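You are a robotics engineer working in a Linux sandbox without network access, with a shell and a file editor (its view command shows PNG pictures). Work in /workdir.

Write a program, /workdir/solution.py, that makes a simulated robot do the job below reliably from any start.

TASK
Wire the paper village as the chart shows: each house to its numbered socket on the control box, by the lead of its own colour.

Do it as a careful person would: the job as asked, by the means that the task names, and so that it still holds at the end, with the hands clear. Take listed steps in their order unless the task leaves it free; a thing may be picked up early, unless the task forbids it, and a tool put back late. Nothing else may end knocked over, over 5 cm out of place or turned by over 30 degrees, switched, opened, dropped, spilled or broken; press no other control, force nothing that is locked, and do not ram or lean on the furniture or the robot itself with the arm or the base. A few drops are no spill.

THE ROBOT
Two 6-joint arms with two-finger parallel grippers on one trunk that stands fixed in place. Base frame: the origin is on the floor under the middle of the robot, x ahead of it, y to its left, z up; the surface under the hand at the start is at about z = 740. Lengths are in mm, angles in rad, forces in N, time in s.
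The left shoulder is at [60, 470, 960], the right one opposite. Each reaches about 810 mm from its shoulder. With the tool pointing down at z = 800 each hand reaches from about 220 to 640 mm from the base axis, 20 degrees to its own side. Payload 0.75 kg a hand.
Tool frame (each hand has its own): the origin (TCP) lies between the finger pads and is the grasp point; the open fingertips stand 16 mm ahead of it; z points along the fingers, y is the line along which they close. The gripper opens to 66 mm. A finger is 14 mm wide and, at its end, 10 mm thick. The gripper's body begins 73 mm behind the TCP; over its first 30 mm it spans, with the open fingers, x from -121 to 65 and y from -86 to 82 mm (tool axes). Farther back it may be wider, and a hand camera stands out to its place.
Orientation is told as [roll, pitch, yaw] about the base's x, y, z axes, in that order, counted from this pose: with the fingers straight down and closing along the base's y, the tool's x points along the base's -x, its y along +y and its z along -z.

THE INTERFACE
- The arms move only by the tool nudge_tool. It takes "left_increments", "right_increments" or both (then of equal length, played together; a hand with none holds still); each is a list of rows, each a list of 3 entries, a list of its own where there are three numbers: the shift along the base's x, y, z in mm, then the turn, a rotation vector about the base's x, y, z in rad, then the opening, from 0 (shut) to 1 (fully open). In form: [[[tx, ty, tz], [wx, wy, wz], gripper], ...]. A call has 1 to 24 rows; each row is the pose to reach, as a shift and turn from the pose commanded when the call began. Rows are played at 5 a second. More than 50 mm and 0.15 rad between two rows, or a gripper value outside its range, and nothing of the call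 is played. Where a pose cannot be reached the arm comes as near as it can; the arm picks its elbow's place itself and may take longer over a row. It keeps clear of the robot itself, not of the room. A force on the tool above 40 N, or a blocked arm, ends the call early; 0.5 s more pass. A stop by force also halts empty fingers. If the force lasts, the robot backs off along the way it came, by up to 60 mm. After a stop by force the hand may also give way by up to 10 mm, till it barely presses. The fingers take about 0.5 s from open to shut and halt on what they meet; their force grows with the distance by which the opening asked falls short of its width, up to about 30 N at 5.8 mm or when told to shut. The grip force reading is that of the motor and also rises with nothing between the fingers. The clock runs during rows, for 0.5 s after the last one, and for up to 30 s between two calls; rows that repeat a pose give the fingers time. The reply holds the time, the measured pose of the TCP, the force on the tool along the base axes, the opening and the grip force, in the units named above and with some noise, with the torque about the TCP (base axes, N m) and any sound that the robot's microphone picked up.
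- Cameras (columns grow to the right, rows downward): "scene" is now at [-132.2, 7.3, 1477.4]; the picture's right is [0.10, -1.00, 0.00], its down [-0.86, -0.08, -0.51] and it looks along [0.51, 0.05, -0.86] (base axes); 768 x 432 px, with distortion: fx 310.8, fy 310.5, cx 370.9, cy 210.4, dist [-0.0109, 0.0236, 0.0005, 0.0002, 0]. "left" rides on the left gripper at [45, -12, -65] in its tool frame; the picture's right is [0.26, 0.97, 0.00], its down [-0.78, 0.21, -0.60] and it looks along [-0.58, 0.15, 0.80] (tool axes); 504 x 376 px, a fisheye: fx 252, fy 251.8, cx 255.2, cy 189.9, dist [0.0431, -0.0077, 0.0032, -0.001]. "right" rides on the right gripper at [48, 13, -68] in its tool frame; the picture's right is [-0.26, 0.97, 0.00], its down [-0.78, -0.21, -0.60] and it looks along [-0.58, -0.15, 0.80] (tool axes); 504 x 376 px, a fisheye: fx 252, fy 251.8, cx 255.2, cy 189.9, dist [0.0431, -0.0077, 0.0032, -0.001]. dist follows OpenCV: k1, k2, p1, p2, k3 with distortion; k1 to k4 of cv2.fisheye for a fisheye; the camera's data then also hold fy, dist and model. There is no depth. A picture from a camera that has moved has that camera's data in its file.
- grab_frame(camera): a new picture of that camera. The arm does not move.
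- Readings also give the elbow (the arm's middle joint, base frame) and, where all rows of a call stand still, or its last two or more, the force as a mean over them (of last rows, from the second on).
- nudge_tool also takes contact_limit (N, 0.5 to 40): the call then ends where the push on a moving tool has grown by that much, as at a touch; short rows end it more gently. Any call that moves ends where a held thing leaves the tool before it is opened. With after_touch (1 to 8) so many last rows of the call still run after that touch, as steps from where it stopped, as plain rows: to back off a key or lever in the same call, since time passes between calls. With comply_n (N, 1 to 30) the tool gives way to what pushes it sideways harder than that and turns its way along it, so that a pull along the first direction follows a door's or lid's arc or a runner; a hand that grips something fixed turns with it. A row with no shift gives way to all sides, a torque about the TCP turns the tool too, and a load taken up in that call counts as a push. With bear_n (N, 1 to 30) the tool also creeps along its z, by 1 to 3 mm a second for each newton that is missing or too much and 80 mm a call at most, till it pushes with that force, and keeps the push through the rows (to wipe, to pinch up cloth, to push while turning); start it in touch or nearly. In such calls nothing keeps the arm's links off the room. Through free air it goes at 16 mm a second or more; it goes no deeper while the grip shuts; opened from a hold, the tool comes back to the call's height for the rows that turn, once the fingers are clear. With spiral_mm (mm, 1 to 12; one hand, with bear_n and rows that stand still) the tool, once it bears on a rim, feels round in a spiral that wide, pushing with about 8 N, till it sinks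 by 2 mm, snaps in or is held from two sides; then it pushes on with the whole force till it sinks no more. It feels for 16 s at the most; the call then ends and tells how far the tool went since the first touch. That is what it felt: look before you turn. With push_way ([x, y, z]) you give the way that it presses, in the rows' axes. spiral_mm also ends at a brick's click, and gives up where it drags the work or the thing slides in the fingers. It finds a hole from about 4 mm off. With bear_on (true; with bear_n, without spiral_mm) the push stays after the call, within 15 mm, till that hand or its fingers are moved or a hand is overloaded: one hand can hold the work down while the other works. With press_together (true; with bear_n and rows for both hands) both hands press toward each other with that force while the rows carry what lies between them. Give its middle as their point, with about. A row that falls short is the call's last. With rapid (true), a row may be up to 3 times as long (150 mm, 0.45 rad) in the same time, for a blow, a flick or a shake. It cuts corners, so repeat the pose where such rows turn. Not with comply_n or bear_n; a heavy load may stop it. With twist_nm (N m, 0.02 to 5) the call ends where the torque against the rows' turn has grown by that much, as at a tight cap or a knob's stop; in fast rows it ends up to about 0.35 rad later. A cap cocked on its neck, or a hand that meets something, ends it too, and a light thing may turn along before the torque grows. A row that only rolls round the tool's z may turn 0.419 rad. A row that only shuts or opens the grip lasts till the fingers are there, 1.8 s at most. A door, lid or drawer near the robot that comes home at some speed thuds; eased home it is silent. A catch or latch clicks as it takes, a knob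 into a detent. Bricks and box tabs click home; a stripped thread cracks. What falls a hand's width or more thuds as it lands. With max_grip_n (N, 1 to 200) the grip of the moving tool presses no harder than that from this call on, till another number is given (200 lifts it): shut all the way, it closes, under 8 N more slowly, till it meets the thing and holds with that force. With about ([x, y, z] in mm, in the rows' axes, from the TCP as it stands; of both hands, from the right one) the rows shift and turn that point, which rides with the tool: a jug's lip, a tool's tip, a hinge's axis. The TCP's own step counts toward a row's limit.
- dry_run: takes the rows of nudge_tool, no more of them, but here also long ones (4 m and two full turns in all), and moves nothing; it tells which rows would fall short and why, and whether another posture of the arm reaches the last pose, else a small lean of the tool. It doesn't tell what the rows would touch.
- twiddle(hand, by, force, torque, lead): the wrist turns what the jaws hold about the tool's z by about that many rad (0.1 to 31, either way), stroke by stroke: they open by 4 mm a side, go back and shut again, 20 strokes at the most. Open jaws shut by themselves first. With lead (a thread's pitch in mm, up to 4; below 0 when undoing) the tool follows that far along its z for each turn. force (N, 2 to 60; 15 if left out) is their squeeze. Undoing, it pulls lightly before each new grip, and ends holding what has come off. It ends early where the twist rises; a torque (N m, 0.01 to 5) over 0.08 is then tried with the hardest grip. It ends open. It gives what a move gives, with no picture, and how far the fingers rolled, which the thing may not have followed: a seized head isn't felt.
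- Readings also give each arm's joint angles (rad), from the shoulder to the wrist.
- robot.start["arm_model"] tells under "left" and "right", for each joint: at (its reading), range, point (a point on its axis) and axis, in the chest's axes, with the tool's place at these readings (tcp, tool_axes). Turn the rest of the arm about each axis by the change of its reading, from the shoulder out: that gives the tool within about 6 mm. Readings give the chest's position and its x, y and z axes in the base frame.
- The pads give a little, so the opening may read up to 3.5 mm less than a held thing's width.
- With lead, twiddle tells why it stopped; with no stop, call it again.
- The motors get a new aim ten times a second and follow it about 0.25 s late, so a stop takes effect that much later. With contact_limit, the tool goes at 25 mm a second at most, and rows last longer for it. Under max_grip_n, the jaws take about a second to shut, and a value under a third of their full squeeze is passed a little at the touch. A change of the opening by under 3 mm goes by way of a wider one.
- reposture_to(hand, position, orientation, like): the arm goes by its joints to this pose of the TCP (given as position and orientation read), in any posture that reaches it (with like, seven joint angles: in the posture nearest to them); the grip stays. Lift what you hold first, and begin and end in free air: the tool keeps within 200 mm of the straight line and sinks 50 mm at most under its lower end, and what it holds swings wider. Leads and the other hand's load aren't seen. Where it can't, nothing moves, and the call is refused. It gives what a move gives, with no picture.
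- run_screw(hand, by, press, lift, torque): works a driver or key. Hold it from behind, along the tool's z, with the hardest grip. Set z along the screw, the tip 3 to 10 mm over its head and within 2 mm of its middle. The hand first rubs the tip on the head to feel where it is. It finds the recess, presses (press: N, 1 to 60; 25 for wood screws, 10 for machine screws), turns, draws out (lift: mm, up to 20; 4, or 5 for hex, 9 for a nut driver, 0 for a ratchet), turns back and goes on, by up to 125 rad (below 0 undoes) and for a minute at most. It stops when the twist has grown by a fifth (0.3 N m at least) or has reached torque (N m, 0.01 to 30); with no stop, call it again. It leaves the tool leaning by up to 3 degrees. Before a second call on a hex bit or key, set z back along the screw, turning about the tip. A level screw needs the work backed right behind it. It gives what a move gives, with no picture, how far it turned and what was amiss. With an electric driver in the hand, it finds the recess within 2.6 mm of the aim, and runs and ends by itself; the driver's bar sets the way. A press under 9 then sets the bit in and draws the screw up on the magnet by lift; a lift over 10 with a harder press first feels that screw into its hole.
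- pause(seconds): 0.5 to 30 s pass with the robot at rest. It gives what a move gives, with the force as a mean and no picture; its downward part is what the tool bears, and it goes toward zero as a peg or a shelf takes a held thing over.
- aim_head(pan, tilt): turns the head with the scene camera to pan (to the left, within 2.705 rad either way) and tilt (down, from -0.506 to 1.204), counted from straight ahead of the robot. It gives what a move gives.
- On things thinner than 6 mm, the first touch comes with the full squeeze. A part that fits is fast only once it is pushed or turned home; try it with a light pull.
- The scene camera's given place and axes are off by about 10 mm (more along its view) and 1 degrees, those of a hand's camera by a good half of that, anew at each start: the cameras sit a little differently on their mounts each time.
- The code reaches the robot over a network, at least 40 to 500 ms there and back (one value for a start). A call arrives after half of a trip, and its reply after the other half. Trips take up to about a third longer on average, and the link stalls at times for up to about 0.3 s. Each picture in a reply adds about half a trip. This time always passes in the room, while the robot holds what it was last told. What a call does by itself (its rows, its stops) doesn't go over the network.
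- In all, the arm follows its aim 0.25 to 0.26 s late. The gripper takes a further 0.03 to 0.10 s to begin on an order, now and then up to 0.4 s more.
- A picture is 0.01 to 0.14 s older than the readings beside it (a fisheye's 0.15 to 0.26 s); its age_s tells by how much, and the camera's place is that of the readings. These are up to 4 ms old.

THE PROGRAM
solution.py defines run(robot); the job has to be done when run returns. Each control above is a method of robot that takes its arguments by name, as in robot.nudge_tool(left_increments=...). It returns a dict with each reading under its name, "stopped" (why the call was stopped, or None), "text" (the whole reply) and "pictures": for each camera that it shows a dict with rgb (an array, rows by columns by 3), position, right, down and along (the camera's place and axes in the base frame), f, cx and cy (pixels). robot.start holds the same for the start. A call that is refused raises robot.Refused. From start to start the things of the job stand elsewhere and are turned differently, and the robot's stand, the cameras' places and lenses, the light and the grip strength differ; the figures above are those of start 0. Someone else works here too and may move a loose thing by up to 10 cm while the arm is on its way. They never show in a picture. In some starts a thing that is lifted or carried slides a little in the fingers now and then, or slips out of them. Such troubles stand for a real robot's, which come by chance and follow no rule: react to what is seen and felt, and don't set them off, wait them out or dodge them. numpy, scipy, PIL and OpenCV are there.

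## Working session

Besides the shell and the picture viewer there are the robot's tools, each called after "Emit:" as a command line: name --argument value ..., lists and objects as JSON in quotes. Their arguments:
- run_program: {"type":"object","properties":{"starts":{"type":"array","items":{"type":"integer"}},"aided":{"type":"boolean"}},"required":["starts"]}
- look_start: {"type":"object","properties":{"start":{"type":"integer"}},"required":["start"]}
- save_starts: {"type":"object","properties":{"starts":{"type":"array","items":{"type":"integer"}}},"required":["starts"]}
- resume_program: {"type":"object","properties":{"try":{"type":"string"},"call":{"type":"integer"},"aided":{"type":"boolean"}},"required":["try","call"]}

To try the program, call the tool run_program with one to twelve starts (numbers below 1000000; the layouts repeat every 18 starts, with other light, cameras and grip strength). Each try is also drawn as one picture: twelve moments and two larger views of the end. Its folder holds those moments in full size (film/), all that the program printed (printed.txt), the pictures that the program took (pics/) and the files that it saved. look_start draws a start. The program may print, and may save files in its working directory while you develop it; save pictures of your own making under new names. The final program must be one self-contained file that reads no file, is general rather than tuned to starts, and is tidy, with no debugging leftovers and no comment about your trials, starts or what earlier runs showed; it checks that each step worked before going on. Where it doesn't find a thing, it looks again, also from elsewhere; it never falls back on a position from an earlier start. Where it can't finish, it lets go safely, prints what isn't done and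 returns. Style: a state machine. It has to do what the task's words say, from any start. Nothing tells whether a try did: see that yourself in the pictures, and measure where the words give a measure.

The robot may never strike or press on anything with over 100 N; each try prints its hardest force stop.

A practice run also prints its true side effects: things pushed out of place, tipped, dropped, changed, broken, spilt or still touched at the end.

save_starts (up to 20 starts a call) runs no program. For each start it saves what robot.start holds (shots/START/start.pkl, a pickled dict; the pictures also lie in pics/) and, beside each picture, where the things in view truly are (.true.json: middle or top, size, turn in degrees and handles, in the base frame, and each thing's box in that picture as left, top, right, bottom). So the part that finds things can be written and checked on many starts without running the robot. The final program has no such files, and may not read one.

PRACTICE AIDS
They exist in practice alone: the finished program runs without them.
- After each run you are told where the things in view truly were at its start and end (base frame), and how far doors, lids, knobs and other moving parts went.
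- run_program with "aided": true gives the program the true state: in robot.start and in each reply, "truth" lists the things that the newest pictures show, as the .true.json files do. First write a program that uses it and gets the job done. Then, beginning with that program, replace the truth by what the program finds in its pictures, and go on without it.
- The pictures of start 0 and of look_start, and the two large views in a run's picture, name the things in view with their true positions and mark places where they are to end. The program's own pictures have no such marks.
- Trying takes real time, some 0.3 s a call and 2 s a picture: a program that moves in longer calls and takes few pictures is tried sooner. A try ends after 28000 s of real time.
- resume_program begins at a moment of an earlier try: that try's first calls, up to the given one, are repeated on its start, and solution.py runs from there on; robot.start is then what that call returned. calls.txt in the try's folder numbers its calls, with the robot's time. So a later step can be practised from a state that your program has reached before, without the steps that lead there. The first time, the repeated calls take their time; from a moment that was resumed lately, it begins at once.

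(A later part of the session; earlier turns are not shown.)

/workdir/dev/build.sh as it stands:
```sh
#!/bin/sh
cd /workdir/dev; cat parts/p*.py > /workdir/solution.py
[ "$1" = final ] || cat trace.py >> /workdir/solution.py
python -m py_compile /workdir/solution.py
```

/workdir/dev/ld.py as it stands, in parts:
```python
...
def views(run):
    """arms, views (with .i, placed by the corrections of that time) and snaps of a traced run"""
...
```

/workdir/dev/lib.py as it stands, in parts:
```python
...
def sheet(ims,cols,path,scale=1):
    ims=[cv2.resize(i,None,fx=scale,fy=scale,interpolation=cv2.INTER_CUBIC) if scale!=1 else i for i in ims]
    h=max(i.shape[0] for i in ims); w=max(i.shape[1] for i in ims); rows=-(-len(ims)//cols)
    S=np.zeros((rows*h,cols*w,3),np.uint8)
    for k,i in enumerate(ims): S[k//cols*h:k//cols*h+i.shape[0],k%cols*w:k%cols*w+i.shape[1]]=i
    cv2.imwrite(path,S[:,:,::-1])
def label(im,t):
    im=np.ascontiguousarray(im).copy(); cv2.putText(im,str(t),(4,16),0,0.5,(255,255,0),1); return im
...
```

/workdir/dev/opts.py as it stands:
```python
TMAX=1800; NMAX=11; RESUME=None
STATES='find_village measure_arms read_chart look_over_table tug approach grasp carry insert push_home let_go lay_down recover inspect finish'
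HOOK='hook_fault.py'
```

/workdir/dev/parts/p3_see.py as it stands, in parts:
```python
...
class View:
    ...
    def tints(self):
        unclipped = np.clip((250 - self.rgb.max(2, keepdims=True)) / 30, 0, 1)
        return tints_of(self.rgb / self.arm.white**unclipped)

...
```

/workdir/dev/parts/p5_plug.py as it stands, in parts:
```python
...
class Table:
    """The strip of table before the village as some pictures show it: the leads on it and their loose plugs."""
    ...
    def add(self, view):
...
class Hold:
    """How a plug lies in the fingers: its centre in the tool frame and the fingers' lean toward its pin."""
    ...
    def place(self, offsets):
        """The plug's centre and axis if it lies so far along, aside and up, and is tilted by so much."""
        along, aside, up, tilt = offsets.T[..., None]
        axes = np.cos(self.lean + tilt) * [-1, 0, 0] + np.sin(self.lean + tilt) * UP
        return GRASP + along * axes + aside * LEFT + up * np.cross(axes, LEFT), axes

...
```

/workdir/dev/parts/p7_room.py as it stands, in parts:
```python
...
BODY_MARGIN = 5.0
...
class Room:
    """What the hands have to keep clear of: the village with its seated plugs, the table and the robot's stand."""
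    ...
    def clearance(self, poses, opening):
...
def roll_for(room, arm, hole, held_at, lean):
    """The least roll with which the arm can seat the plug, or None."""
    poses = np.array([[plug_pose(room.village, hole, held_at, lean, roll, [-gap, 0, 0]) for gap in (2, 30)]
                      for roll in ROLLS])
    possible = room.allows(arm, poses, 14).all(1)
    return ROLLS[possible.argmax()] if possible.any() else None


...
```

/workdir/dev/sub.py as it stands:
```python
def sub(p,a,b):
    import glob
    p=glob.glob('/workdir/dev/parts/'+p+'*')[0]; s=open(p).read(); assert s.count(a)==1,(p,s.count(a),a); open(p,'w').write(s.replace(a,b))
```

View /workdir/dev/v/h.png

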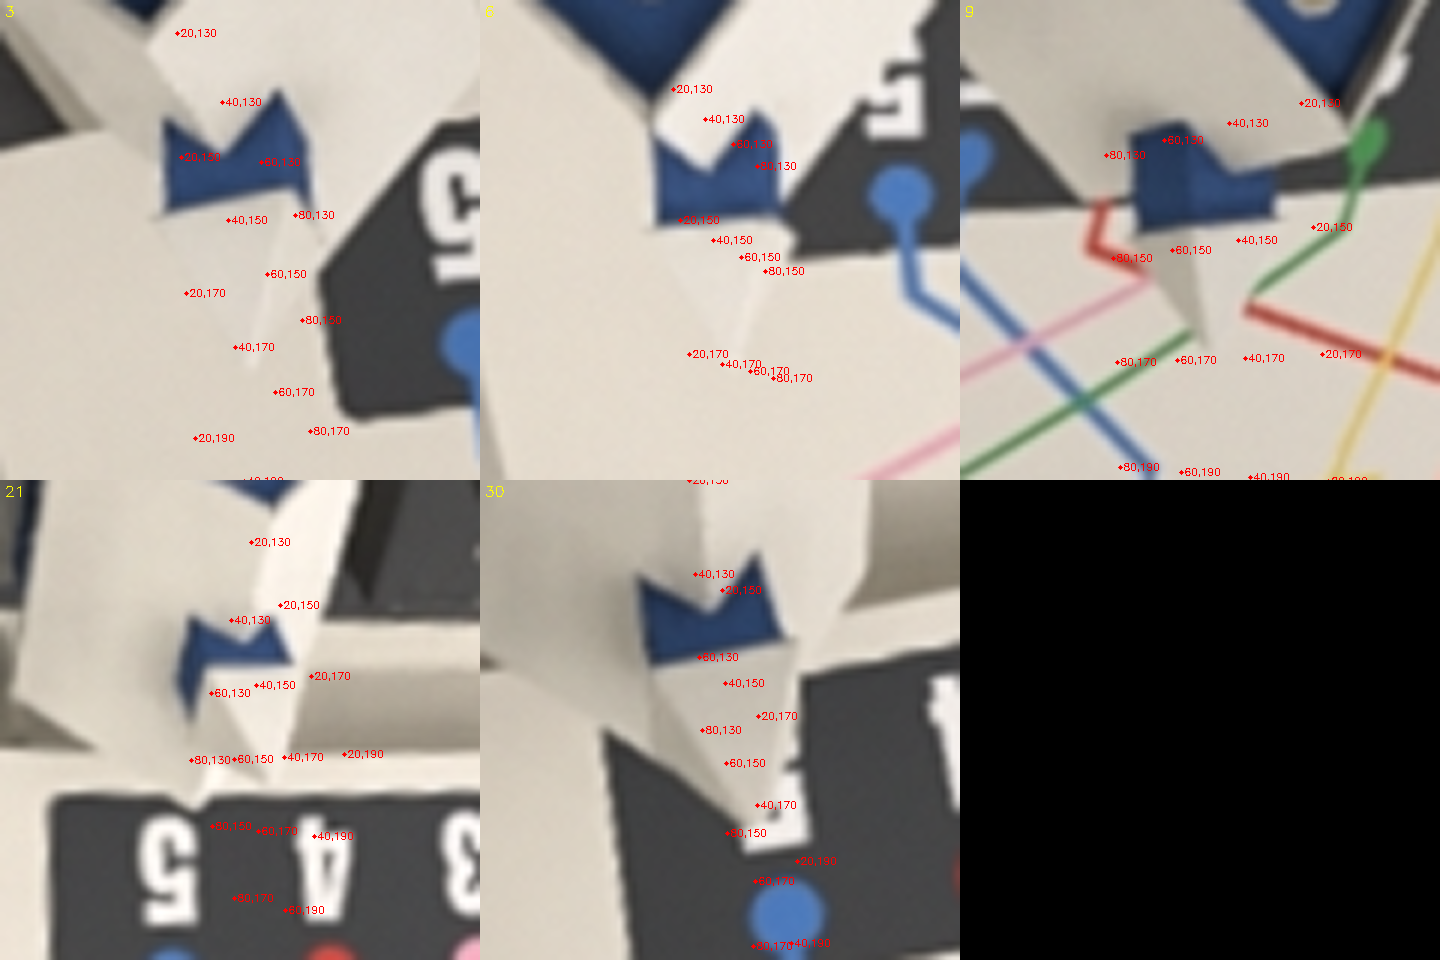

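```bash
cd /workdir/dev; python - <<'E'
from sub import sub
sub('p7','''VILLAGE_BLOCKS = ([[[-3, -450, 0], [130, 340, 12]], [[0, -425, 0], [110, 315, 52]], [[0, -102, 0], [110, 102, 66]],
                   [[-300, 490, 0], [300, 900, 70]]]''','''VILLAGE_BLOCKS = ([[[-3, -450, 0], [130, 340, 12]], [[0, -425, 0], [110, 315, 52]], [[0, -102, 0], [110, 102, 66]],
                   [[36, -176, 0], [66, -144, 170]], [[-300, 490, 0], [300, 900, 70]]]''')
sub('p7','''        allowed = min(0, self.clearance(np.array([start, goal]), opening).min()) - 2
''','''        allowed = min(0, self.clearance(start, opening), max(self.clearance(goal, opening), -BODY_MARGIN)) - 2
''')
sub('p8','''                perch[1] = other.sign * max(other.sign * perch[1], *(other.sign * place[1] + 260 for place in places))
''','''                outward = max(other.sign * perch[1], *(other.sign * place[1] + 260 for place in places))
                perch[1] = other.sign * min(outward, FARTHEST_PERCH)
''')
sub('p8','''FREE = np.zeros(3)
''','''FARTHEST_PERCH = 460.0
FREE = np.zeros(3)
AIMS = ((0, 1), (0, 2.5), (1.5, 2), (-1.5, 2), (0, 4), (0, -1))
''')
sub('p8','for aside, above in ((0, 0), (0, 0), (1.5, 1), (-1.5, 1), (0, -1.5), (0, 2.5)):','for aside, above in AIMS:')
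E
sed -i "s/^HOOK=.*/HOOK=None/; s/TMAX=1800/TMAX=2400/" opts.py; ./build.sh; python lint.py; python - <<'E'
from ld import *
A,get,L,S=views('024_start44')
for a,e in zip(A.values(),S[3][3]): a.errors=e
room=Room(S[3][2],set())
for side,h in(('right',7),('right',8),('left',1)):
  for along in(-2,0,3,6):
    out=[]
    for lean in (15,20,22,24,25,27,30,35):
        H=Hold(np.radians(lean)); c=H.place(np.array([along,0,0,0.]))[0]; r=roll_for(room,A[side],h,c,H.lean); out.append(None if r is None else round(np.degrees(r)))
    print(side,h,along,out)
E
```

```text
unused run now
once now
attrs never read set()
long 1560 188
long 1563 141
long 1568 177
long 1571 159
long 1577 138
long 1584 229
long 1585 128
long 1586 161
long 1588 174
long 1589 138
long 1590 203
long 1601 260
long 1607 155
long 1618 157
long 1625 152
1626 lines
right 7 -2 [-25, -20, -20, -20, 0, 0, 0, 0]
right 7 0 [-25, -20, -20, 0, 0, 0, 0, 0]
right 7 3 [-25, -20, -20, 0, 0, 0, 0, 0]
right 7 6 [-25, -20, 0, 0, 0, 0, 0, 0]
right 8 -2 [None, -20, 0, 0, 0, 0, 0, 0]
right 8 0 [None, 0, 0, 0, 0, 0, 0, 0]
right 8 3 [None, 0, 0, 0, 0, 0, 0, 0]
right 8 6 [None, 0, 0, 0, 0, 0, 0, 0]
left 1 -2 [25, 20, 0, 0, 0, 0, 0, 0]
left 1 0 [25, 0, 0, 0, 0, 0, 0, 0]
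left 1 3 [25, 0, 0, 0, 0, 0, 0, 0]
left 1 6 [25, 0, 0, 0, 0, 0, 0, 0]
```

Emit:
run_program --starts '[66,67,68,69,70,71,72,73,74,75,76,77]'

```text
start 66: the program ran to its end; ended at 602 s after 333 calls; force stops 0; side effects: none; picture: runs/025_start66/film.png
truly, at the start (base frame, mm): green lead middle [228.0, -221.0, 743.0]; green plug middle [224.0, 42.0, 746.0], turned 1.0 degrees; green plug middle [232.0, -484.0, 746.0], turned 1.0 degrees; red lead middle [405.0, -272.0, 743.0]; red plug middle [440.0, -11.0, 747.0], turned -8.0 degrees; red plug middle [366.0, -533.0, 747.0], turned -8.0 degrees; pink lead middle [311.0, -182.0, 743.0]; pink plug middle [330.0, 80.0, 746.0], turned -4.0 degrees; pink plug middle [293.0, -444.0, 746.0], turned -4.0 degrees; yellow lead middle [403.0, -238.0, 743.0]; yellow plug middle [382.0, 11.0, 746.0], turned 1.0 degrees; yellow plug middle [419.0, -484.0, 747.0], turned -20.0 degrees; blue lead middle [391.0, -150.0, 744.0]; blue plug middle [394.0, 111.0, 746.0], turned -5.0 degrees; blue plug middle [381.0, -410.0, 750.0], turned 4.0 degrees
truly, at the end (base frame, mm): green lead middle [341.0, -207.0, 754.0]; green plug middle [458.0, -54.0, 774.0], turned -91.0 degrees; green plug middle [457.0, -360.0, 773.0], turned -116.0 degrees; red lead middle [341.0, 28.0, 756.0]; red plug middle [457.0, 180.0, 774.0], turned -91.0 degrees; red plug middle [458.0, -126.0, 774.0], turned -89.0 degrees; pink lead middle [366.0, -276.0, 753.0]; pink plug middle [458.0, -90.0, 774.0], turned -90.0 degrees; pink plug middle [458.0, -470.0, 774.0], turned 89.0 degrees; yellow lead middle [380.0, 115.0, 757.0]; yellow plug middle [458.0, 70.0, 774.0], turned -89.0 degrees; yellow plug middle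 [458.0, -18.0, 774.0], turned 91.0 degrees; blue lead middle [410.0, -116.0, 759.0]; blue plug middle [458.0, -162.0, 774.0], turned -92.0 degrees; blue plug middle [458.0, -250.0, 774.0], turned -90.0 degrees; wiring chart middle [730.0, -85.0, 903.0], turned -82.0 degrees
214 pink lead: no plug where it can be picked up
311 push_home left yellow hole 2 gap 3.2
320 push ended early: stopped in row 6 (left hand): the arm was blocked; the commanded pose 
333 done: every house is wired to its socket
333 rounds 15 t 602.2 cpu 138

start 67: the program ran to its end; ended at 650 s after 308 calls; force stops 0; side effects: none; picture: runs/025_start67/film.png
truly, at the start (base frame, mm): green lead middle [283.0, 64.0, 743.0]; green plug middle [320.0, 324.0, 746.0], turned -8.0 degrees; green plug middle [246.0, -196.0, 747.0], turned -7.0 degrees; red lead middle [259.0, -117.0, 743.0]; red plug middle [274.0, 144.0, 746.0], turned -3.0 degrees; red plug middle [251.0, -378.0, 746.0], turned -1.0 degrees; pink lead middle [290.0, -57.0, 743.0]; pink plug middle [317.0, 204.0, 746.0], turned -6.0 degrees; pink plug middle [262.0, -319.0, 746.0], turned -6.0 degrees; yellow lead middle [374.0, -125.0, 743.0]; yellow plug middle [359.0, 137.0, 746.0], turned 3.0 degrees; yellow plug middle [389.0, -388.0, 746.0], turned 3.0 degrees; blue lead middle [426.0, -95.0, 743.0]; blue plug middle [420.0, 168.0, 746.0], turned 1.0 degrees; blue plug middle [431.0, -357.0, 746.0], turned 1.0 degrees
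truly, at the end (base frame, mm): green lead middle [344.0, -103.0, 754.0]; green plug middle [458.0, 46.0, 774.0], turned -92.0 degrees; green plug middle [458.0, -260.0, 774.0], turned 90.0 degrees; red lead middle [354.0, 94.0, 759.0]; red plug middle [458.0, 280.0, 774.0], turned -91.0 degrees; red plug middle [457.0, -27.0, 774.0], turned 72.0 degrees; pink lead middle [365.0, -173.0, 757.0]; pink plug middle [458.0, 10.0, 774.0], turned -93.0 degrees; pink plug middle [458.0, -370.0, 774.0], turned 89.0 degrees; yellow lead middle [360.0, 61.0, 754.0]; yellow plug middle [458.0, 170.0, 774.0], turned 90.0 degrees; yellow plug middle [457.0, 81.0, 774.0], turned 94.0 degrees; blue lead middle [354.0, -40.0, 758.0]; blue plug middle [458.0, -62.0, 774.0], turned -91.0 degrees; blue plug middle [458.0, -150.0, 774.0], turned 88.0 degrees; wiring chart middle [742.0, -151.0, 903.0], turned -101.0 degrees
288 push_home right blue hole 7 gap 2.0
308 done: every house is wired to its socket
308 rounds 13 t 649.4 cpu 117

start 68: the program ran to its end; ended at 723 s after 384 calls; force stops 0; side effects: none; picture: runs/025_start68/film.png
truly, at the start (base frame, mm): green lead middle [245.0, 5.0, 743.0]; green plug middle [262.0, 267.0, 746.0], turned -4.0 degrees; green plug middle [227.0, -257.0, 746.0], turned -4.0 degrees; red lead middle [301.0, -127.0, 743.0]; red plug middle [277.0, 135.0, 746.0], turned 5.0 degrees; red plug middle [324.0, -389.0, 746.0], turned 5.0 degrees; pink lead middle [375.0, -153.0, 743.0]; pink plug middle [327.0, 103.0, 746.0], turned 22.0 degrees; pink plug middle [382.0, -414.0, 746.0], turned -3.0 degrees; yellow lead middle [428.0, 61.0, 743.0]; yellow plug middle [378.0, 314.0, 746.0], turned 4.0 degrees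; yellow plug middle [453.0, -193.0, 746.0], turned -11.0 degrees; blue lead middle [408.0, -59.0, 743.0]; blue plug middle [411.0, 200.0, 746.0], turned 8.0 degrees; blue plug middle [414.0, -320.0, 746.0], turned 3.0 degrees; wiring chart middle [704.0, -179.0, 903.0], turned -84.0 degrees
truly, at the end (base frame, mm): green lead middle [342.0, -101.0, 755.0]; green plug middle [458.0, 46.0, 774.0], turned -91.0 degrees; green plug middle [458.0, -260.0, 774.0], turned -146.0 degrees; red lead middle [349.0, 105.0, 758.0]; red plug middle [458.0, 280.0, 774.0], turned 90.0 degrees; red plug middle [458.0, -26.0, 774.0], turned 90.0 degrees; pink lead middle [374.0, -164.0, 753.0]; pink plug middle [458.0, 10.0, 774.0], turned -93.0 degrees; pink plug middle [458.0, -370.0, 774.0], turned 90.0 degrees; yellow lead middle [369.0, 74.0, 755.0]; yellow plug middle [458.0, 170.0, 774.0], turned -91.0 degrees; yellow plug middle [457.0, 82.0, 774.0], turned -92.0 degrees; blue lead middle [342.0, -58.0, 755.0]; blue plug middle [458.0, -62.0, 774.0], turned -90.0 degrees; blue plug middle [458.0, -150.0, 774.0], turned 90.0 degrees; wiring chart middle [704.0, -179.0, 903.0], turned -84.0 degrees
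38 yellow lead: cable not gripped
57 yellow lead: cable not gripped
195 blue lead: no plug where it can be picked up
364 push_home left yellow hole 2 gap 2.0
384 done: every house is wired to its socket
384 rounds 17 t 722.8 cpu 194

start 69: the program ran to its end; ended at 639 s after 322 calls; force stops 0; side effects: none; picture: runs/025_start69/film.png
truly, at the start (base frame, mm): green lead middle [326.0, 12.0, 743.0]; green plug middle [377.0, 266.0, 746.0], turned -8.0 degrees; green plug middle [277.0, -244.0, 746.0], turned -11.0 degrees; red lead middle [311.0, -84.0, 743.0]; red plug middle [327.0, 176.0, 746.0], turned -13.0 degrees; red plug middle [299.0, -344.0, 746.0], turned -7.0 degrees; pink lead middle [377.0, -110.0, 743.0]; pink plug middle [384.0, 152.0, 746.0], turned -1.0 degrees; pink plug middle [369.0, -373.0, 746.0], turned -1.0 degrees; yellow lead middle [414.0, -173.0, 743.0]; yellow plug middle [436.0, 89.0, 746.0], turned -5.0 degrees; yellow plug middle [392.0, -435.0, 746.0], turned -5.0 degrees; blue lead middle [481.0, -26.0, 743.0]; blue plug middle [482.0, 236.0, 746.0], turned 0.0 degrees; blue plug middle [480.0, -289.0, 746.0], turned 0.0 degrees
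truly, at the end (base frame, mm): green lead middle [401.0, -134.0, 753.0]; green plug middle [508.0, -4.0, 774.0], turned -90.0 degrees; green plug middle [508.0, -310.0, 774.0], turned 85.0 degrees; red lead middle [409.0, 38.0, 759.0]; red plug middle [508.0, 230.0, 774.0], turned -94.0 degrees; red plug middle [508.0, -76.0, 774.0], turned 88.0 degrees; pink lead middle [417.0, -225.0, 754.0]; pink plug middle [508.0, -40.0, 774.0], turned -91.0 degrees; yellow lead middle [412.0, 13.0, 754.0]; yellow plug middle [508.0, 120.0, 774.0], turned 90.0 degrees; yellow plug middle [508.0, 31.0, 774.0], turned 91.0 degrees; blue lead middle [401.0, -92.0, 757.0]; blue plug middle [508.0, -112.0, 774.0], turned -91.0 degrees; blue plug middle [508.0, -200.0, 774.0], turned 90.0 degrees
322 done: every house is wired to its socket
322 rounds 13 t 639.4 cpu 138

start 70: the program ran to its end; ended at 1234 s after 558 calls; force stops 0; side effects: none; picture: runs/025_start70/film.png
truly, at the start (base frame, mm): green lead middle [236.0, -100.0, 743.0]; green plug middle [224.0, 162.0, 746.0], turned 3.0 degrees; green plug middle [248.0, -363.0, 746.0], turned 3.0 degrees; red lead middle [398.0, 66.0, 744.0]; red plug middle [344.0, 320.0, 746.0], turned 10.0 degrees; red plug middle [460.0, -188.0, 747.0], turned 5.0 degrees; pink lead middle [392.0, -134.0, 743.0]; pink plug middle [442.0, 114.0, 746.0], turned 2.0 degrees; pink plug middle [362.0, -390.0, 746.0], turned -9.0 degrees; yellow lead middle [354.0, -55.0, 743.0]; yellow plug middle [350.0, 208.0, 747.0], turned 1.0 degrees; yellow plug middle [355.0, -318.0, 746.0], turned -2.0 degrees; blue lead middle [428.0, -74.0, 743.0]; blue plug middle [405.0, 188.0, 746.0], turned 3.0 degrees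; blue plug middle [435.0, -335.0, 746.0], turned 4.0 degrees
truly, at the end (base frame, mm): green lead middle [341.0, -107.0, 755.0]; green plug middle [458.0, 46.0, 775.0], turned -92.0 degrees; green plug middle [458.0, -260.0, 774.0], turned -93.0 degrees; red lead middle [342.0, 128.0, 755.0]; red plug middle [457.0, 280.0, 775.0], turned -94.0 degrees; red plug middle [457.0, -26.0, 775.0], turned 87.0 degrees; pink lead middle [399.0, -186.0, 751.0]; pink plug middle [458.0, 10.0, 774.0], turned -92.0 degrees; pink plug middle [458.0, -370.0, 774.0], turned -90.0 degrees; yellow lead middle [361.0, 50.0, 757.0]; yellow plug middle [458.0, 170.0, 774.0], turned 98.0 degrees; yellow plug middle [457.0, 81.0, 774.0], turned 90.0 degrees; blue lead middle [350.0, -41.0, 755.0]; blue plug middle [458.0, -62.0, 774.0], turned -91.0 degrees; blue plug middle [458.0, -150.0, 774.0], turned -88.0 degrees
76 pink lead: no plug where it can be picked up
93 pink lead: no plug where it can be picked up
202 pink lead: no plug where it can be picked up
260 pink lead: no plug where it can be picked up
287 pink lead: no plug where it can be picked up
297 pink lead: no plug where it can be picked up
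303 pink lead: no plug where it can be picked up
452 push_home right blue hole 7 gap 2.2
558 done: every house is wired to its socket
558 rounds 27 t 1234.1 cpu 280

start 71: the program ran to its end; ended at 602 s after 330 calls; force stops 0; side effects: none; picture: runs/025_start71/film.png
truly, at the start (base frame, mm): green lead middle [360.0, -141.0, 743.0]; green plug middle [405.0, 117.0, 746.0], turned -20.0 degrees; green plug middle [345.0, -403.0, 746.0], turned -1.0 degrees; red lead middle [248.0, -27.0, 743.0]; red plug middle [271.0, 235.0, 746.0], turned -5.0 degrees; red plug middle [225.0, -288.0, 746.0], turned -5.0 degrees; pink lead middle [323.0, 63.0, 743.0]; pink plug middle [311.0, 323.0, 747.0], turned 2.0 degrees; pink plug middle [322.0, -196.0, 747.0], turned -12.0 degrees; yellow lead middle [329.0, -14.0, 743.0]; yellow plug middle [357.0, 247.0, 747.0], turned -4.0 degrees; yellow plug middle [311.0, -276.0, 747.0], turned -4.0 degrees; blue lead middle [422.0, 59.0, 743.0]; blue plug middle [415.0, 322.0, 746.0], turned 2.0 degrees; blue plug middle [428.0, -203.0, 746.0], turned 2.0 degrees; wiring chart middle [697.0, -121.0, 903.0], turned -91.0 degrees
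truly, at the end (base frame, mm): green lead middle [348.0, -121.0, 752.0]; green plug middle [458.0, 46.0, 774.0], turned -91.0 degrees; green plug middle [458.0, -260.0, 774.0], turned 91.0 degrees; red lead middle [342.0, 124.0, 757.0]; red plug middle [458.0, 280.0, 774.0], turned -92.0 degrees; red plug middle [458.0, -26.0, 774.0], turned 91.0 degrees; pink lead middle [372.0, -165.0, 757.0]; pink plug middle [458.0, 10.0, 774.0], turned -92.0 degrees; pink plug middle [458.0, -370.0, 774.0], turned -93.0 degrees; yellow lead middle [357.0, 53.0, 757.0]; yellow plug middle [458.0, 170.0, 774.0], turned -89.0 degrees; yellow plug middle [457.0, 81.0, 774.0], turned -77.0 degrees; blue lead middle [346.0, -40.0, 757.0]; blue plug middle [457.0, -61.0, 774.0], turned 87.0 degrees; blue plug middle [457.0, -150.0, 774.0], turned -91.0 degrees; wiring chart middle [697.0, -121.0, 903.0], turned -91.0 degrees
92 blue lead: plug not gripped
233 pink lead: no plug where it can be picked up
309 push_home left green hole 3 gap 1.2
317 push ended early: stopped in row 7 (left hand): the arm was blocked; the commanded pose 
330 done: every house is wired to its socket
330 rounds 16 t 602.3 cpu 126

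start 72: the program ran to its end; ended at 611 s after 344 calls; force stops 0; side effects: none; picture: runs/025_start72/film.png
truly, at the start (base frame, mm): green lead middle [228.0, -10.0, 743.0]; green plug middle [230.0, 253.0, 746.0], turned 0.0 degrees; green plug middle [226.0, -273.0, 746.0], turned 0.0 degrees; red lead middle [382.0, -164.0, 743.0]; red plug middle [422.0, 94.0, 746.0], turned -1.0 degrees; red plug middle [331.0, -421.0, 746.0], turned -11.0 degrees; pink lead middle [370.0, 73.0, 743.0]; pink plug middle [421.0, 330.0, 747.0], turned -9.0 degrees; pink plug middle [316.0, -182.0, 746.0], turned -2.0 degrees; yellow lead middle [323.0, -30.0, 743.0]; yellow plug middle [291.0, 229.0, 746.0], turned 10.0 degrees; yellow plug middle [372.0, -288.0, 746.0], turned 6.0 degrees; blue lead middle [432.0, -84.0, 743.0]; blue plug middle [443.0, 179.0, 746.0], turned -1.0 degrees; blue plug middle [421.0, -346.0, 746.0], turned -2.0 degrees; wiring chart middle [683.0, -9.0, 903.0], turned -91.0 degrees
truly, at the end (base frame, mm): green lead middle [341.0, -104.0, 757.0]; green plug middle [457.0, 46.0, 775.0], turned -94.0 degrees; green plug middle [457.0, -260.0, 775.0], turned -73.0 degrees; red lead middle [365.0, 94.0, 759.0]; red plug middle [457.0, 280.0, 774.0], turned 87.0 degrees; red plug middle [458.0, -26.0, 774.0], turned 91.0 degrees; pink lead middle [371.0, -168.0, 761.0]; pink plug middle [458.0, 10.0, 774.0], turned -91.0 degrees; pink plug middle [457.0, -370.0, 775.0], turned -91.0 degrees; yellow lead middle [352.0, 67.0, 759.0]; yellow plug middle [458.0, 170.0, 774.0], turned -89.0 degrees; yellow plug middle [458.0, 82.0, 774.0], turned -85.0 degrees; blue lead middle [355.0, -36.0, 756.0]; blue plug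 middle [458.0, -62.0, 774.0], turned -89.0 degrees; blue plug middle [457.0, -149.0, 774.0], turned 84.0 degrees; wiring chart middle [683.0, -9.0, 903.0], turned -91.0 degrees
240 push ended early: stopped in row 6 (right hand): the arm was blocked; the commanded pose
252 push_home left yellow hole 2 gap 2.2
344 done: every house is wired to its socket
344 rounds 15 t 610.6 cpu 115

start 73: the program ran to its end; ended at 502 s after 270 calls; force stops 0; side effects: none; picture: runs/025_start73/film.png
truly, at the start (base frame, mm): green lead middle [250.0, 18.0, 743.0]; green plug middle [257.0, 280.0, 746.0], turned -1.0 degrees; green plug middle [244.0, -245.0, 746.0], turned -1.0 degrees; red lead middle [310.0, -199.0, 743.0]; red plug middle [262.0, 57.0, 746.0], turned 23.0 degrees; red plug middle [327.0, -460.0, 747.0], turned 3.0 degrees; pink lead middle [308.0, 7.0, 743.0]; pink plug middle [305.0, 269.0, 747.0], turned 2.0 degrees; pink plug middle [280.0, -252.0, 747.0], turned -21.0 degrees; yellow lead middle [380.0, -169.0, 743.0]; yellow plug middle [352.0, 93.0, 746.0], turned 6.0 degrees; yellow plug middle [409.0, -430.0, 746.0], turned 6.0 degrees; blue lead middle [432.0, -75.0, 743.0]; blue plug middle [433.0, 188.0, 746.0], turned 0.0 degrees; blue plug middle [431.0, -337.0, 746.0], turned 0.0 degrees; wiring chart middle [705.0, -58.0, 903.0], turned -90.0 degrees
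truly, at the end (base frame, mm): green lead middle [342.0, -104.0, 754.0]; green plug middle [458.0, 46.0, 774.0], turned -92.0 degrees; green plug middle [458.0, -260.0, 775.0], turned -65.0 degrees; red lead middle [346.0, 122.0, 753.0]; red plug middle [458.0, 280.0, 774.0], turned 89.0 degrees; red plug middle [458.0, -26.0, 774.0], turned 86.0 degrees; pink lead middle [368.0, -173.0, 755.0]; pink plug middle [457.0, 11.0, 774.0], turned -94.0 degrees; yellow lead middle [383.0, 42.0, 758.0]; yellow plug middle [458.0, 170.0, 774.0], turned -95.0 degrees; yellow plug middle [457.0, 82.0, 775.0], turned 78.0 degrees; blue lead middle [361.0, -29.0, 754.0]; blue plug middle [457.0, -61.0, 774.0], turned -93.0 degrees; blue plug middle [457.0, -150.0, 774.0], turned 56.0 degrees; wiring chart middle [705.0, -58.0, 903.0], turned -90.0 degrees
270 done: every house is wired to its socket
270 rounds 12 t 502.2 cpu 96

start 74: the program ran to its end; ended at 540 s after 296 calls; force stops 0; side effects: none; picture: runs/025_start74/film.png
truly, at the start (base frame, mm): green lead middle [242.0, -161.0, 743.0]; green plug middle [247.0, 102.0, 746.0], turned -1.0 degrees; green plug middle [238.0, -424.0, 746.0], turned -1.0 degrees; red lead middle [322.0, -11.0, 743.0]; red plug middle [313.0, 249.0, 746.0], turned 4.0 degrees; red plug middle [348.0, -271.0, 746.0], turned 9.0 degrees; pink lead middle [285.0, -83.0, 743.0]; pink plug middle [307.0, 178.0, 746.0], turned -5.0 degrees; pink plug middle [262.0, -345.0, 746.0], turned -5.0 degrees; yellow lead middle [347.0, -149.0, 743.0]; yellow plug middle [354.0, 112.0, 746.0], turned 5.0 degrees; yellow plug middle [332.0, -411.0, 746.0], turned -2.0 degrees; blue lead middle [408.0, 10.0,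 743.0]; blue plug middle [386.0, 272.0, 746.0], turned 5.0 degrees; blue plug middle [430.0, -252.0, 746.0], turned 5.0 degrees; wiring chart middle [735.0, -146.0, 903.0], turned -80.0 degrees
truly, at the end (base frame, mm): green lead middle [341.0, -156.0, 753.0]; green plug middle [458.0, -4.0, 774.0], turned -89.0 degrees; green plug middle [457.0, -310.0, 773.0], turned -98.0 degrees; red lead middle [351.0, 51.0, 755.0]; red plug middle [458.0, 230.0, 775.0], turned -92.0 degrees; red plug middle [458.0, -76.0, 774.0], turned 90.0 degrees; pink lead middle [364.0, -230.0, 755.0]; pink plug middle [458.0, -40.0, 774.0], turned -91.0 degrees; pink plug middle [458.0, -420.0, 774.0], turned 94.0 degrees; yellow lead middle [357.0, 14.0, 758.0]; yellow plug middle [458.0, 120.0, 774.0], turned 90.0 degrees; yellow plug middle [458.0, 32.0, 774.0], turned 88.0 degrees; blue lead middle [358.0, -85.0, 755.0]; blue plug middle [457.0, -111.0, 774.0], turned -92.0 degrees; blue plug middle [458.0, -200.0, 774.0], turned -90.0 degrees
277 push_home right green hole 8 gap 1.8
296 done: every house is wired to its socket
296 rounds 13 t 540.4 cpu 102

start 75: the program ran to its end; ended at 487 s after 265 calls; force stops 0; side effects: none; picture: runs/025_start75/film.png
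truly, at the start (base frame, mm): green lead middle [238.0, -16.0, 743.0]; green plug middle [228.0, 247.0, 746.0], turned 3.0 degrees; green plug middle [250.0, -278.0, 746.0], turned 3.0 degrees; red lead middle [354.0, 42.0, 744.0]; red plug middle [396.0, 301.0, 746.0], turned -11.0 degrees; red plug middle [294.0, -211.0, 747.0], turned -13.0 degrees; pink lead middle [293.0, -23.0, 743.0]; pink plug middle [272.0, 239.0, 746.0], turned 5.0 degrees; pink plug middle [317.0, -284.0, 746.0], turned 5.0 degrees; yellow lead middle [348.0, 4.0, 743.0]; yellow plug middle [327.0, 264.0, 746.0], turned 3.0 degrees; yellow plug middle [355.0, -255.0, 746.0], turned 0.0 degrees; blue lead middle [433.0, -19.0, 743.0]; blue plug middle [435.0, 243.0, 746.0], turned 0.0 degrees; blue plug middle [431.0, -282.0, 746.0], turned 0.0 degrees
truly, at the end (base frame, mm): green lead middle [342.0, -106.0, 754.0]; green plug middle [458.0, 46.0, 774.0], turned -90.0 degrees; green plug middle [458.0, -260.0, 774.0], turned -120.0 degrees; red lead middle [345.0, 118.0, 751.0]; red plug middle [458.0, 280.0, 774.0], turned -89.0 degrees; red plug middle [457.0, -27.0, 774.0], turned 72.0 degrees; pink lead middle [364.0, -180.0, 754.0]; pink plug middle [457.0, 11.0, 774.0], turned -90.0 degrees; yellow lead middle [332.0, 95.0, 754.0]; yellow plug middle [458.0, 170.0, 774.0], turned -91.0 degrees; yellow plug middle [457.0, 81.0, 774.0], turned -70.0 degrees; blue lead middle [348.0, -48.0, 753.0]; blue plug middle [458.0, -62.0, 774.0], turned -91.0 degrees; blue plug middle [458.0, -150.0, 774.0], turned 88.0 degrees
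265 done: every house is wired to its socket
265 rounds 12 t 486.9 cpu 93

start 76: the program ran to its end; ended at 570 s after 268 calls; force stops 0; side effects: none; picture: runs/025_start76/film.png
truly, at the start (base frame, mm): green lead middle [237.0, 3.0, 743.0]; green plug middle [236.0, 266.0, 746.0], turned 1.0 degrees; green plug middle [239.0, -260.0, 746.0], turned 1.0 degrees; red lead middle [280.0, -10.0, 743.0]; red plug middle [280.0, 253.0, 746.0], turned 0.0 degrees; red plug middle [281.0, -273.0, 746.0], turned 0.0 degrees; pink lead middle [318.0, -95.0, 743.0]; pink plug middle [320.0, 168.0, 746.0], turned 0.0 degrees; pink plug middle [315.0, -358.0, 746.0], turned 0.0 degrees; yellow lead middle [360.0, -55.0, 743.0]; yellow plug middle [354.0, 208.0, 746.0], turned 2.0 degrees; yellow plug middle [367.0, -317.0, 746.0], turned 2.0 degrees; blue lead middle [433.0, -66.0, 743.0]; blue plug middle [429.0, 196.0, 746.0], turned 1.0 degrees; blue plug middle [437.0, -329.0, 746.0], turned 1.0 degrees; wiring chart middle [697.0, -18.0, 903.0], turned -88.0 degrees
truly, at the end (base frame, mm): green lead middle [342.0, -103.0, 755.0]; green plug middle [458.0, 46.0, 774.0], turned -92.0 degrees; green plug middle [458.0, -260.0, 774.0], turned -95.0 degrees; red lead middle [343.0, 122.0, 754.0]; red plug middle [458.0, 280.0, 774.0], turned -84.0 degrees; red plug middle [458.0, -26.0, 774.0], turned 90.0 degrees; pink lead middle [369.0, -167.0, 755.0]; pink plug middle [457.0, 11.0, 774.0], turned -93.0 degrees; yellow lead middle [375.0, 40.0, 760.0]; yellow plug middle [458.0, 170.0, 774.0], turned 90.0 degrees; yellow plug middle [457.0, 81.0, 774.0], turned 93.0 degrees; blue lead middle [349.0, -45.0, 755.0]; blue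 plug middle [457.0, -62.0, 774.0], turned -92.0 degrees; blue plug middle [458.0, -150.0, 774.0], turned 90.0 degrees; wiring chart middle [697.0, -18.0, 903.0], turned -88.0 degrees
79 push ended early: stopped in row 6 (left hand): the arm was blocked; the commanded pose 
268 done: every house is wired to its socket
268 rounds 12 t 569.5 cpu 95

start 77: the program ran to its end; ended at 551 s after 302 calls; force stops 0; side effects: none; picture: runs/025_start77/film.png
truly, at the start (base frame, mm): green lead middle [337.0, -179.0, 743.0]; green plug middle [301.0, 81.0, 746.0], turned 8.0 degrees; green plug middle [373.0, -439.0, 746.0], turned 8.0 degrees; red lead middle [404.0, -230.0, 743.0]; red plug middle [345.0, 26.0, 747.0], turned 11.0 degrees; red plug middle [464.0, -486.0, 746.0], turned 13.0 degrees; pink lead middle [397.0, 36.0, 744.0]; pink plug middle [427.0, 296.0, 746.0], turned -6.0 degrees; pink plug middle [368.0, -224.0, 746.0], turned -1.0 degrees; yellow lead middle [399.0, -90.0, 744.0]; yellow plug middle [423.0, 169.0, 747.0], turned -1.0 degrees; yellow plug middle [381.0, -350.0, 747.0], turned -3.0 degrees; blue lead middle [446.0, -76.0, 743.0]; blue plug middle [455.0, 186.0, 746.0], turned -2.0 degrees; blue plug middle [440.0, -339.0, 746.0], turned 1.0 degrees
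truly, at the end (base frame, mm): green lead middle [391.0, -157.0, 755.0]; green plug middle [508.0, -5.0, 774.0], turned -89.0 degrees; green plug middle [508.0, -310.0, 774.0], turned 88.0 degrees; red lead middle [432.0, 25.0, 757.0]; red plug middle [507.0, 229.0, 774.0], turned -88.0 degrees; red plug middle [508.0, -76.0, 774.0], turned 91.0 degrees; pink lead middle [430.0, -205.0, 759.0]; pink plug middle [507.0, -40.0, 773.0], turned -88.0 degrees; pink plug middle [508.0, -420.0, 774.0], turned 90.0 degrees; yellow lead middle [433.0, -13.0, 759.0]; yellow plug middle [508.0, 120.0, 774.0], turned -89.0 degrees; yellow plug middle [507.0, 31.0, 774.0], turned 92.0 degrees; blue lead middle [408.0, -104.0, 751.0]; blue plug middle [508.0, -112.0, 774.0], turned -91.0 degrees; blue plug middle [508.0, -200.0, 774.0], turned 89.0 degrees
302 done: every house is wired to its socket
302 rounds 13 t 550.8 cpu 100
```

```bash
cd /workdir/dev; python t41.py 025 | grep -v "^[0-9] \["; cat t39.py; cd ../runs; grep -E "== (approach|tug|lay_down|push_home|recover|finish)|!!|pop|plugs" 025_start70/trace.txt | grep -v houses: | cut -c1-260 | head -60
```

```text
121 first tries; snapped 119
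house 0 17 1 fail 0
house 17 22 10 fail 0
house 22 28 47 fail 0
house 28 34 2 fail 0
house 34 90 1 fail 0
socket 0 17 5 fail 0
socket 17 22 2 fail 0
socket 22 28 40 fail 2
socket 28 34 10 fail 0
socket 34 90 3 fail 0
025_start72 238 r 2 lean 24 roll 15 [ 6.9  0.2 -5.3] e [ 3.3 -1.3  0.1] F [-7.3 -5.1  2.7] 3.2 [-1.4, -3.6]  the arm was b
025_start74 188 l 4 lean 25 roll -5 [ 0.  -0.2 -0.4] e [-3.7 -1.5 -0.2] F [-13.7  14.5   4. ] 10.2 [] 
import glob,cv2,sys
from lib import sheet,label
ims=[]
for r in sys.argv[1:]:
    fs=sorted(glob.glob('/workdir/runs/%s/pics/*right.png'%r))
    for f in fs[-3:]: ims.append(label(cv2.imread(f)[:300,60:,::-1],r[-2:]+' '+f[-13:-4]))
sheet(ims,3,'v/h.png')
30 t70 == tug left red [404.3  46.5 746.5] yaw 303 -> [262.  226.5] stance [5. 0.] cost 20.4 cpu 37
30 t70    plugs r(348,318,0|98 0.78) r(460,-191,0|-84 0.69) y(353,205,0|90 0.81) y(354,-321,0|-91 0.77) g(246,-364,0|-88 0.73) g(226,160,0|92 0.64) b(409,185,0|93 0.68) b(434,-338,0|-87 0.68) p(445,110,0|90 0.72) p(362,-392,0|-97 0.65)
51 t127 == tug right blue [425.4 -86.5 746.5] yaw 280 -> [260.8  33.5] stance [5. 0.] cost 6.6 cpu 59
51 t127    plugs r(409,42,0|-42 0.77) y(351,207,0|91 0.78) y(353,-319,0|-92 0.77) g(246,-363,0|-89 0.72) g(224,162,0|92 0.64) b(407,184,0|93 0.67) b(434,-340,0|-87 0.67) p(445,117,0|83 0.69) p(361,-393,0|-97 0.68)
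72 t186 == approach right pink hole 9 [ 363.1 -392.7  746.5] yaw -98 L0.66 stance [25.  0.] cost 16.0 cpu 80
72 t186    plugs r(377,69,0|-18 0.77) y(352,207,0|90 0.81) y(356,-318,0|-92 0.79) g(249,-362,0|-88 0.73) g(225,162,0|94 0.67) b(383,-180,0|-46 0.75) b(430,169,0|65 0.64) p(446,119,0|82 0.67) p(363,-392,0|-97 0.66)
76 t201 !! pink lead: no plug where it can be picked up
89 t234 == approach right pink hole 9 [ 363.2 -392.7  746.5] yaw -97 L0.67 stance [25.  0.] cost 15.6 cpu 99
89 t234    plugs r(377,69,0|-17 0.76) y(355,-319,0|-93 0.80) y(352,207,0|90 0.76) g(248,-362,0|-88 0.73) g(224,162,0|92 0.68) b(382,-180,0|-47 0.75) b(429,168,0|66 0.65) p(446,118,0|83 0.70) p(363,-392,0|-97 0.67)
93 t248 !! pink lead: no plug where it can be picked up
106 t280 == tug right pink [ 364.9 -365.4  746.5] yaw 267 -> [ 341.3 -365.4] stance [5. 0.] cost 1.9 cpu 117
106 t280    plugs r(377,69,0|-17 0.78) y(352,207,0|90 0.81) y(355,-318,0|-91 0.80) g(248,-362,0|-88 0.73) g(224,162,0|93 0.67) b(382,-180,0|-46 0.74) b(429,168,0|65 0.64) p(446,118,0|83 0.69) p(362,-392,0|-97 0.67)
127 t332 == approach left blue hole 6 [437.7 175.2 746.5] yaw 44 L0.65 stance [30.  0.] cost 23.1 cpu 132
127 t332    plugs r(377,69,0|-17 0.75) y(352,207,0|90 0.78) y(355,-319,0|-90 0.74) g(247,-363,0|-87 0.72) g(225,161,0|94 0.65) b(389,-177,0|-31 0.75) b(437,175,0|44 0.65) p(445,113,0|72 0.68) p(336,-397,0|-97 0.67)
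148 t375 == approach right blue hole 7 [ 390.6 -176.9  746.5] yaw -29 L0.63 stance [25.  0.] cost 23.4 cpu 137
148 t375    plugs b(390,-176,0|-28 0.63)
178 t432 == tug right pink [ 342.3 -353.5  746.5] yaw 87 -> [ 342.  -293.5] stance [5. 0.] cost 2.0 cpu 151
178 t432    plugs r(385,17,0|-8 0.79) y(353,206,0|90 0.81) y(356,-320,0|-92 0.74) g(248,-363,0|-87 0.72) g(225,161,0|91 0.63) p(446,113,0|74 0.70) p(338,-395,0|-98 0.67)
198 t479 == approach right pink hole 9 [ 328.8 -357.8  746.5] yaw -114 L0.73 stance [25.  0.] cost 22.4 cpu 164
198 t479    plugs r(385,17,0|-8 0.79) y(353,206,0|91 0.83) y(356,-320,0|-95 0.76) g(248,-363,0|-87 0.73) g(226,160,0|91 0.64) p(328,-357,0|-113 0.73) p(451,134,0|65 0.69)
202 t492 !! pink lead: no plug where it can be picked up
215 t523 == approach left pink hole 4 [452.1 134.7 746.5] yaw 65 L0.70 stance [ 25. -20.] cost 24.7 cpu 180
215 t523    plugs r(385,17,0|-7 0.78) y(353,206,0|90 0.81) y(356,-320,0|-97 0.74) g(248,-364,0|-87 0.71) g(225,161,0|93 0.65) p(452,134,0|64 0.70) p(328,-357,0|-115 0.69)
245 t580 == tug right pink [ 326.9 -319.8  746.5] yaw 74 -> [ 341.9 -259.8] stance [5. 0.] cost 5.1 cpu 186
245 t580    plugs p(320,-343,0|-103 0.68) p(377,-51,0|116 0.47)
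257 t607 == approach right pink hole 9 [ 330.1 -295.1  746.5] yaw -140 L0.59 stance [ 25. -10.] cost 14.4 cpu 189
257 t607    plugs p(330,-295,0|-140 0.59)
260 t618 !! pink lead: no plug where it can be picked up
273 t642 == tug right pink [ 408.9 -228.1  746.5] yaw 51 -> [ 341.9 -108.1] stance [20.  0.] cost 3.8 cpu 196
273 t642    plugs p(330,-295,0|-138 0.67)
284 t668 == approach right pink hole 9 [ 264.1 -225.9  746.5] yaw -173 L0.64 stance [25.  0.] cost 17.1 cpu 198
284 t668    plugs p(264,-225,0|-172 0.64) p(378,-50,0|128 0.45)
287 t679 !! pink lead: no plug where it can be picked up
291 t690 == approach right pink hole 9 [ 263.8 -225.5  746.5] yaw -174 L0.69 stance [25.  0.] cost 17.2 cpu 200
291 t690    plugs p(263,-225,0|-174 0.69)
297 t710 !! pink lead: no plug where it can be picked up
300 t717 == approach right pink hole 9 [ 263.7 -226.6  746.5] yaw -174 L0.70 stance [25.  0.] cost 17.1 cpu 203
300 t717    plugs p(263,-226,0|-174 0.70)
303 t728 !! pink lead: no plug where it can be picked up
316 t753 == tug right pink [ 330.7 -221.3  746.5] yaw 356 -> [ 381.9 -221.3] stance [5. 0.] cost 0.9 cpu 210
316 t753    plugs p(264,-226,0|-174 0.68) p(352,23,0|92 0.45)
327 t775 == approach right pink hole 9 [ 250.8 -270.6  746.5] yaw -145 L0.67 stance [25.  5.] cost 24.9 cpu 212
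327 t775    plugs p(250,-270,0|-145 0.67)
359 t848 == approach right yellow hole 2 [ 356.4 -319.7  746.5] yaw -93 L0.77 stance [25.  0.] cost 37.9 cpu 227
359 t848    plugs r(352,-35,0|-62 0.74) y(352,204,0|92 0.79) y(356,-319,0|-92 0.77) g(246,-362,0|-81 0.73) g(226,161,0|91 0.64)
382 t896 == approach left yellow hole 1 [356.1 194.7 746.5] yaw 80 L0.70 stance [25.  0.] cost 8.2 cpu 232
382 t896    plugs y(356,194,0|79 0.70)
413 t957 == approach left red hole 5 [353.  -39.6 746.5] yaw -60 L0.78 stance [25.  0.] cost 25.7 cpu 245
413 t957    plugs r(353,-39,0|-60 0.78) g(246,-362,0|-82 0.73) g(226,161,0|92 0.64)
452 t1025 == push_home right blue hole 7 gap 2.2 cpu 256
474 t1066 == tug left red [361.1 345.9 746.5] yaw 74 -> [342.2 225.9] stance [5. 0.] cost 16.1 cpu 263
474 t1066    plugs 
486 t1095 == approach left red hole 0 [362.9 290.3 746.5] yaw 56 L0.73 stance [25.  0.] cost 22.5 cpu 266
486 t1095    plugs r(362,290,0|56 0.73)
506 t1133 == approach left green hole 3 [226.5 161.6 746.5] yaw 93 L0.61 stance [15. 15.] cost 39.3 cpu 270
506 t1133    plugs g(246,-363,0|-80 0.69) g(226,161,0|92 0.61)
528 t1176 == approach right green hole 8 [ 243.4 -347.9  746.5] yaw -88 L0.69 stance [ 20. -15.] cost 20.1 cpu 274
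528 t1176    plugs g(243,-347,0|-87 0.69)
557 t1228 == finish  cpu 279
558 t1234 !! done: every house is wired to its socket
```

```bash
cd /workdir/dev; cat > t45.py <<'E'
from ld import *
ims=[]
for run,ids in (('025_start70',[76,202,260,287]),('025_start66',[214]),('025_start71',[233]),('025_start68',[195])):
    A,get,L,S=views(run)
    for i in ids:
        v=get(i); col='blue' if run.endswith('68') else 'pink'
        t=Table(v.village,v.seated,[col]); t.add(v)
        im=v.rgb.astype(np.uint8).copy()
        print(run,i,v.arm.white,[(p.centre[:2],round(p.likeness,2)) for p in t.sightings])
        ims+=[label(im,run[-2:]+' %d'%i)]
        if len(ims)<6: ims+=[np.dstack([(v.tints[col]*255).astype(np.uint8)]*3)]
sheet(ims[:12],4,'v/h.png')
E
python t45.py; sed -n 30,126p parts/p3_see.py | head -40
```

```text
025_start70 76 [1. 1. 1.] []
025_start70 202 [1. 1. 1.] []
025_start70 260 [1. 1. 1.] [(array([ 197.7, -349.3]), np.float32(0.61)), (array([ 188.2, -396. ]), np.float32(0.49)), (array([ 196.4, -384.1]), np.float32(0.54)), (array([ 197.5, -349.3]), np.float32(0.61))]
025_start70 287 [1. 1. 1.] [(array([ 190.3, -299.5]), np.float32(0.55)), (array([ 187.8, -351.9]), np.float32(0.52)), (array([ 195.8, -338.6]), np.float32(0.55)), (array([ 194.5, -294.4]), np.float32(0.68))]
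025_start66 214 [1. 1. 1.] []
025_start71 233 [1. 1. 1.] [(array([ 188.9, -195.2]), np.float32(0.55)), (array([ 189.1, -222.2]), np.float32(0.49))]
025_start68 195 [1. 1. 1.] []
        self.arm = arm
        self.rgb = np.asarray(picture["rgb"], np.float32)
        self.joints = arm.joints_of_picture(picture)
        self.holes = {}
        self.update()

    @cached_property
    def spots(self):
        return dark_spots(self.rgb)

    @cached_property
    def tints(self):
        unclipped = np.clip((250 - self.rgb.max(2, keepdims=True)) / 30, 0, 1)
        return tints_of(self.rgb / self.arm.white**unclipped)

    def update(self):
        self.place, self.axes = self.arm.camera(self.joints, self.arm.errors)

    def note_holes(self):
        self.arm.sightings += [(self.joints, hole, pixel) for hole, pixel in self.holes.items()]

    def pixels(self, points):
        return self.arm.lens.pixels((points - self.place) @ self.axes)

    def shows(self, point):
        middle = np.array(self.rgb.shape[1::-1]) / 2
        offset = self.pixels(point) - middle
        return abs(offset[1]) < middle[1] - 10 and np.linalg.norm(offset) < middle[0] - 20

    def rays(self, pixels):
        return self.arm.lens.rays(pixels) @ self.axes.T

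    def on_plane(self, pixels, point, normal):
        rays = self.rays(pixels)
        return self.place + rays * ((point - self.place) @ normal / (rays @ normal))[..., None]


def disc(radius):
    return cv2.getStructuringElement(cv2.MORPH_ELLIPSE, (2 * radius + 1, 2 * radius + 1))
```

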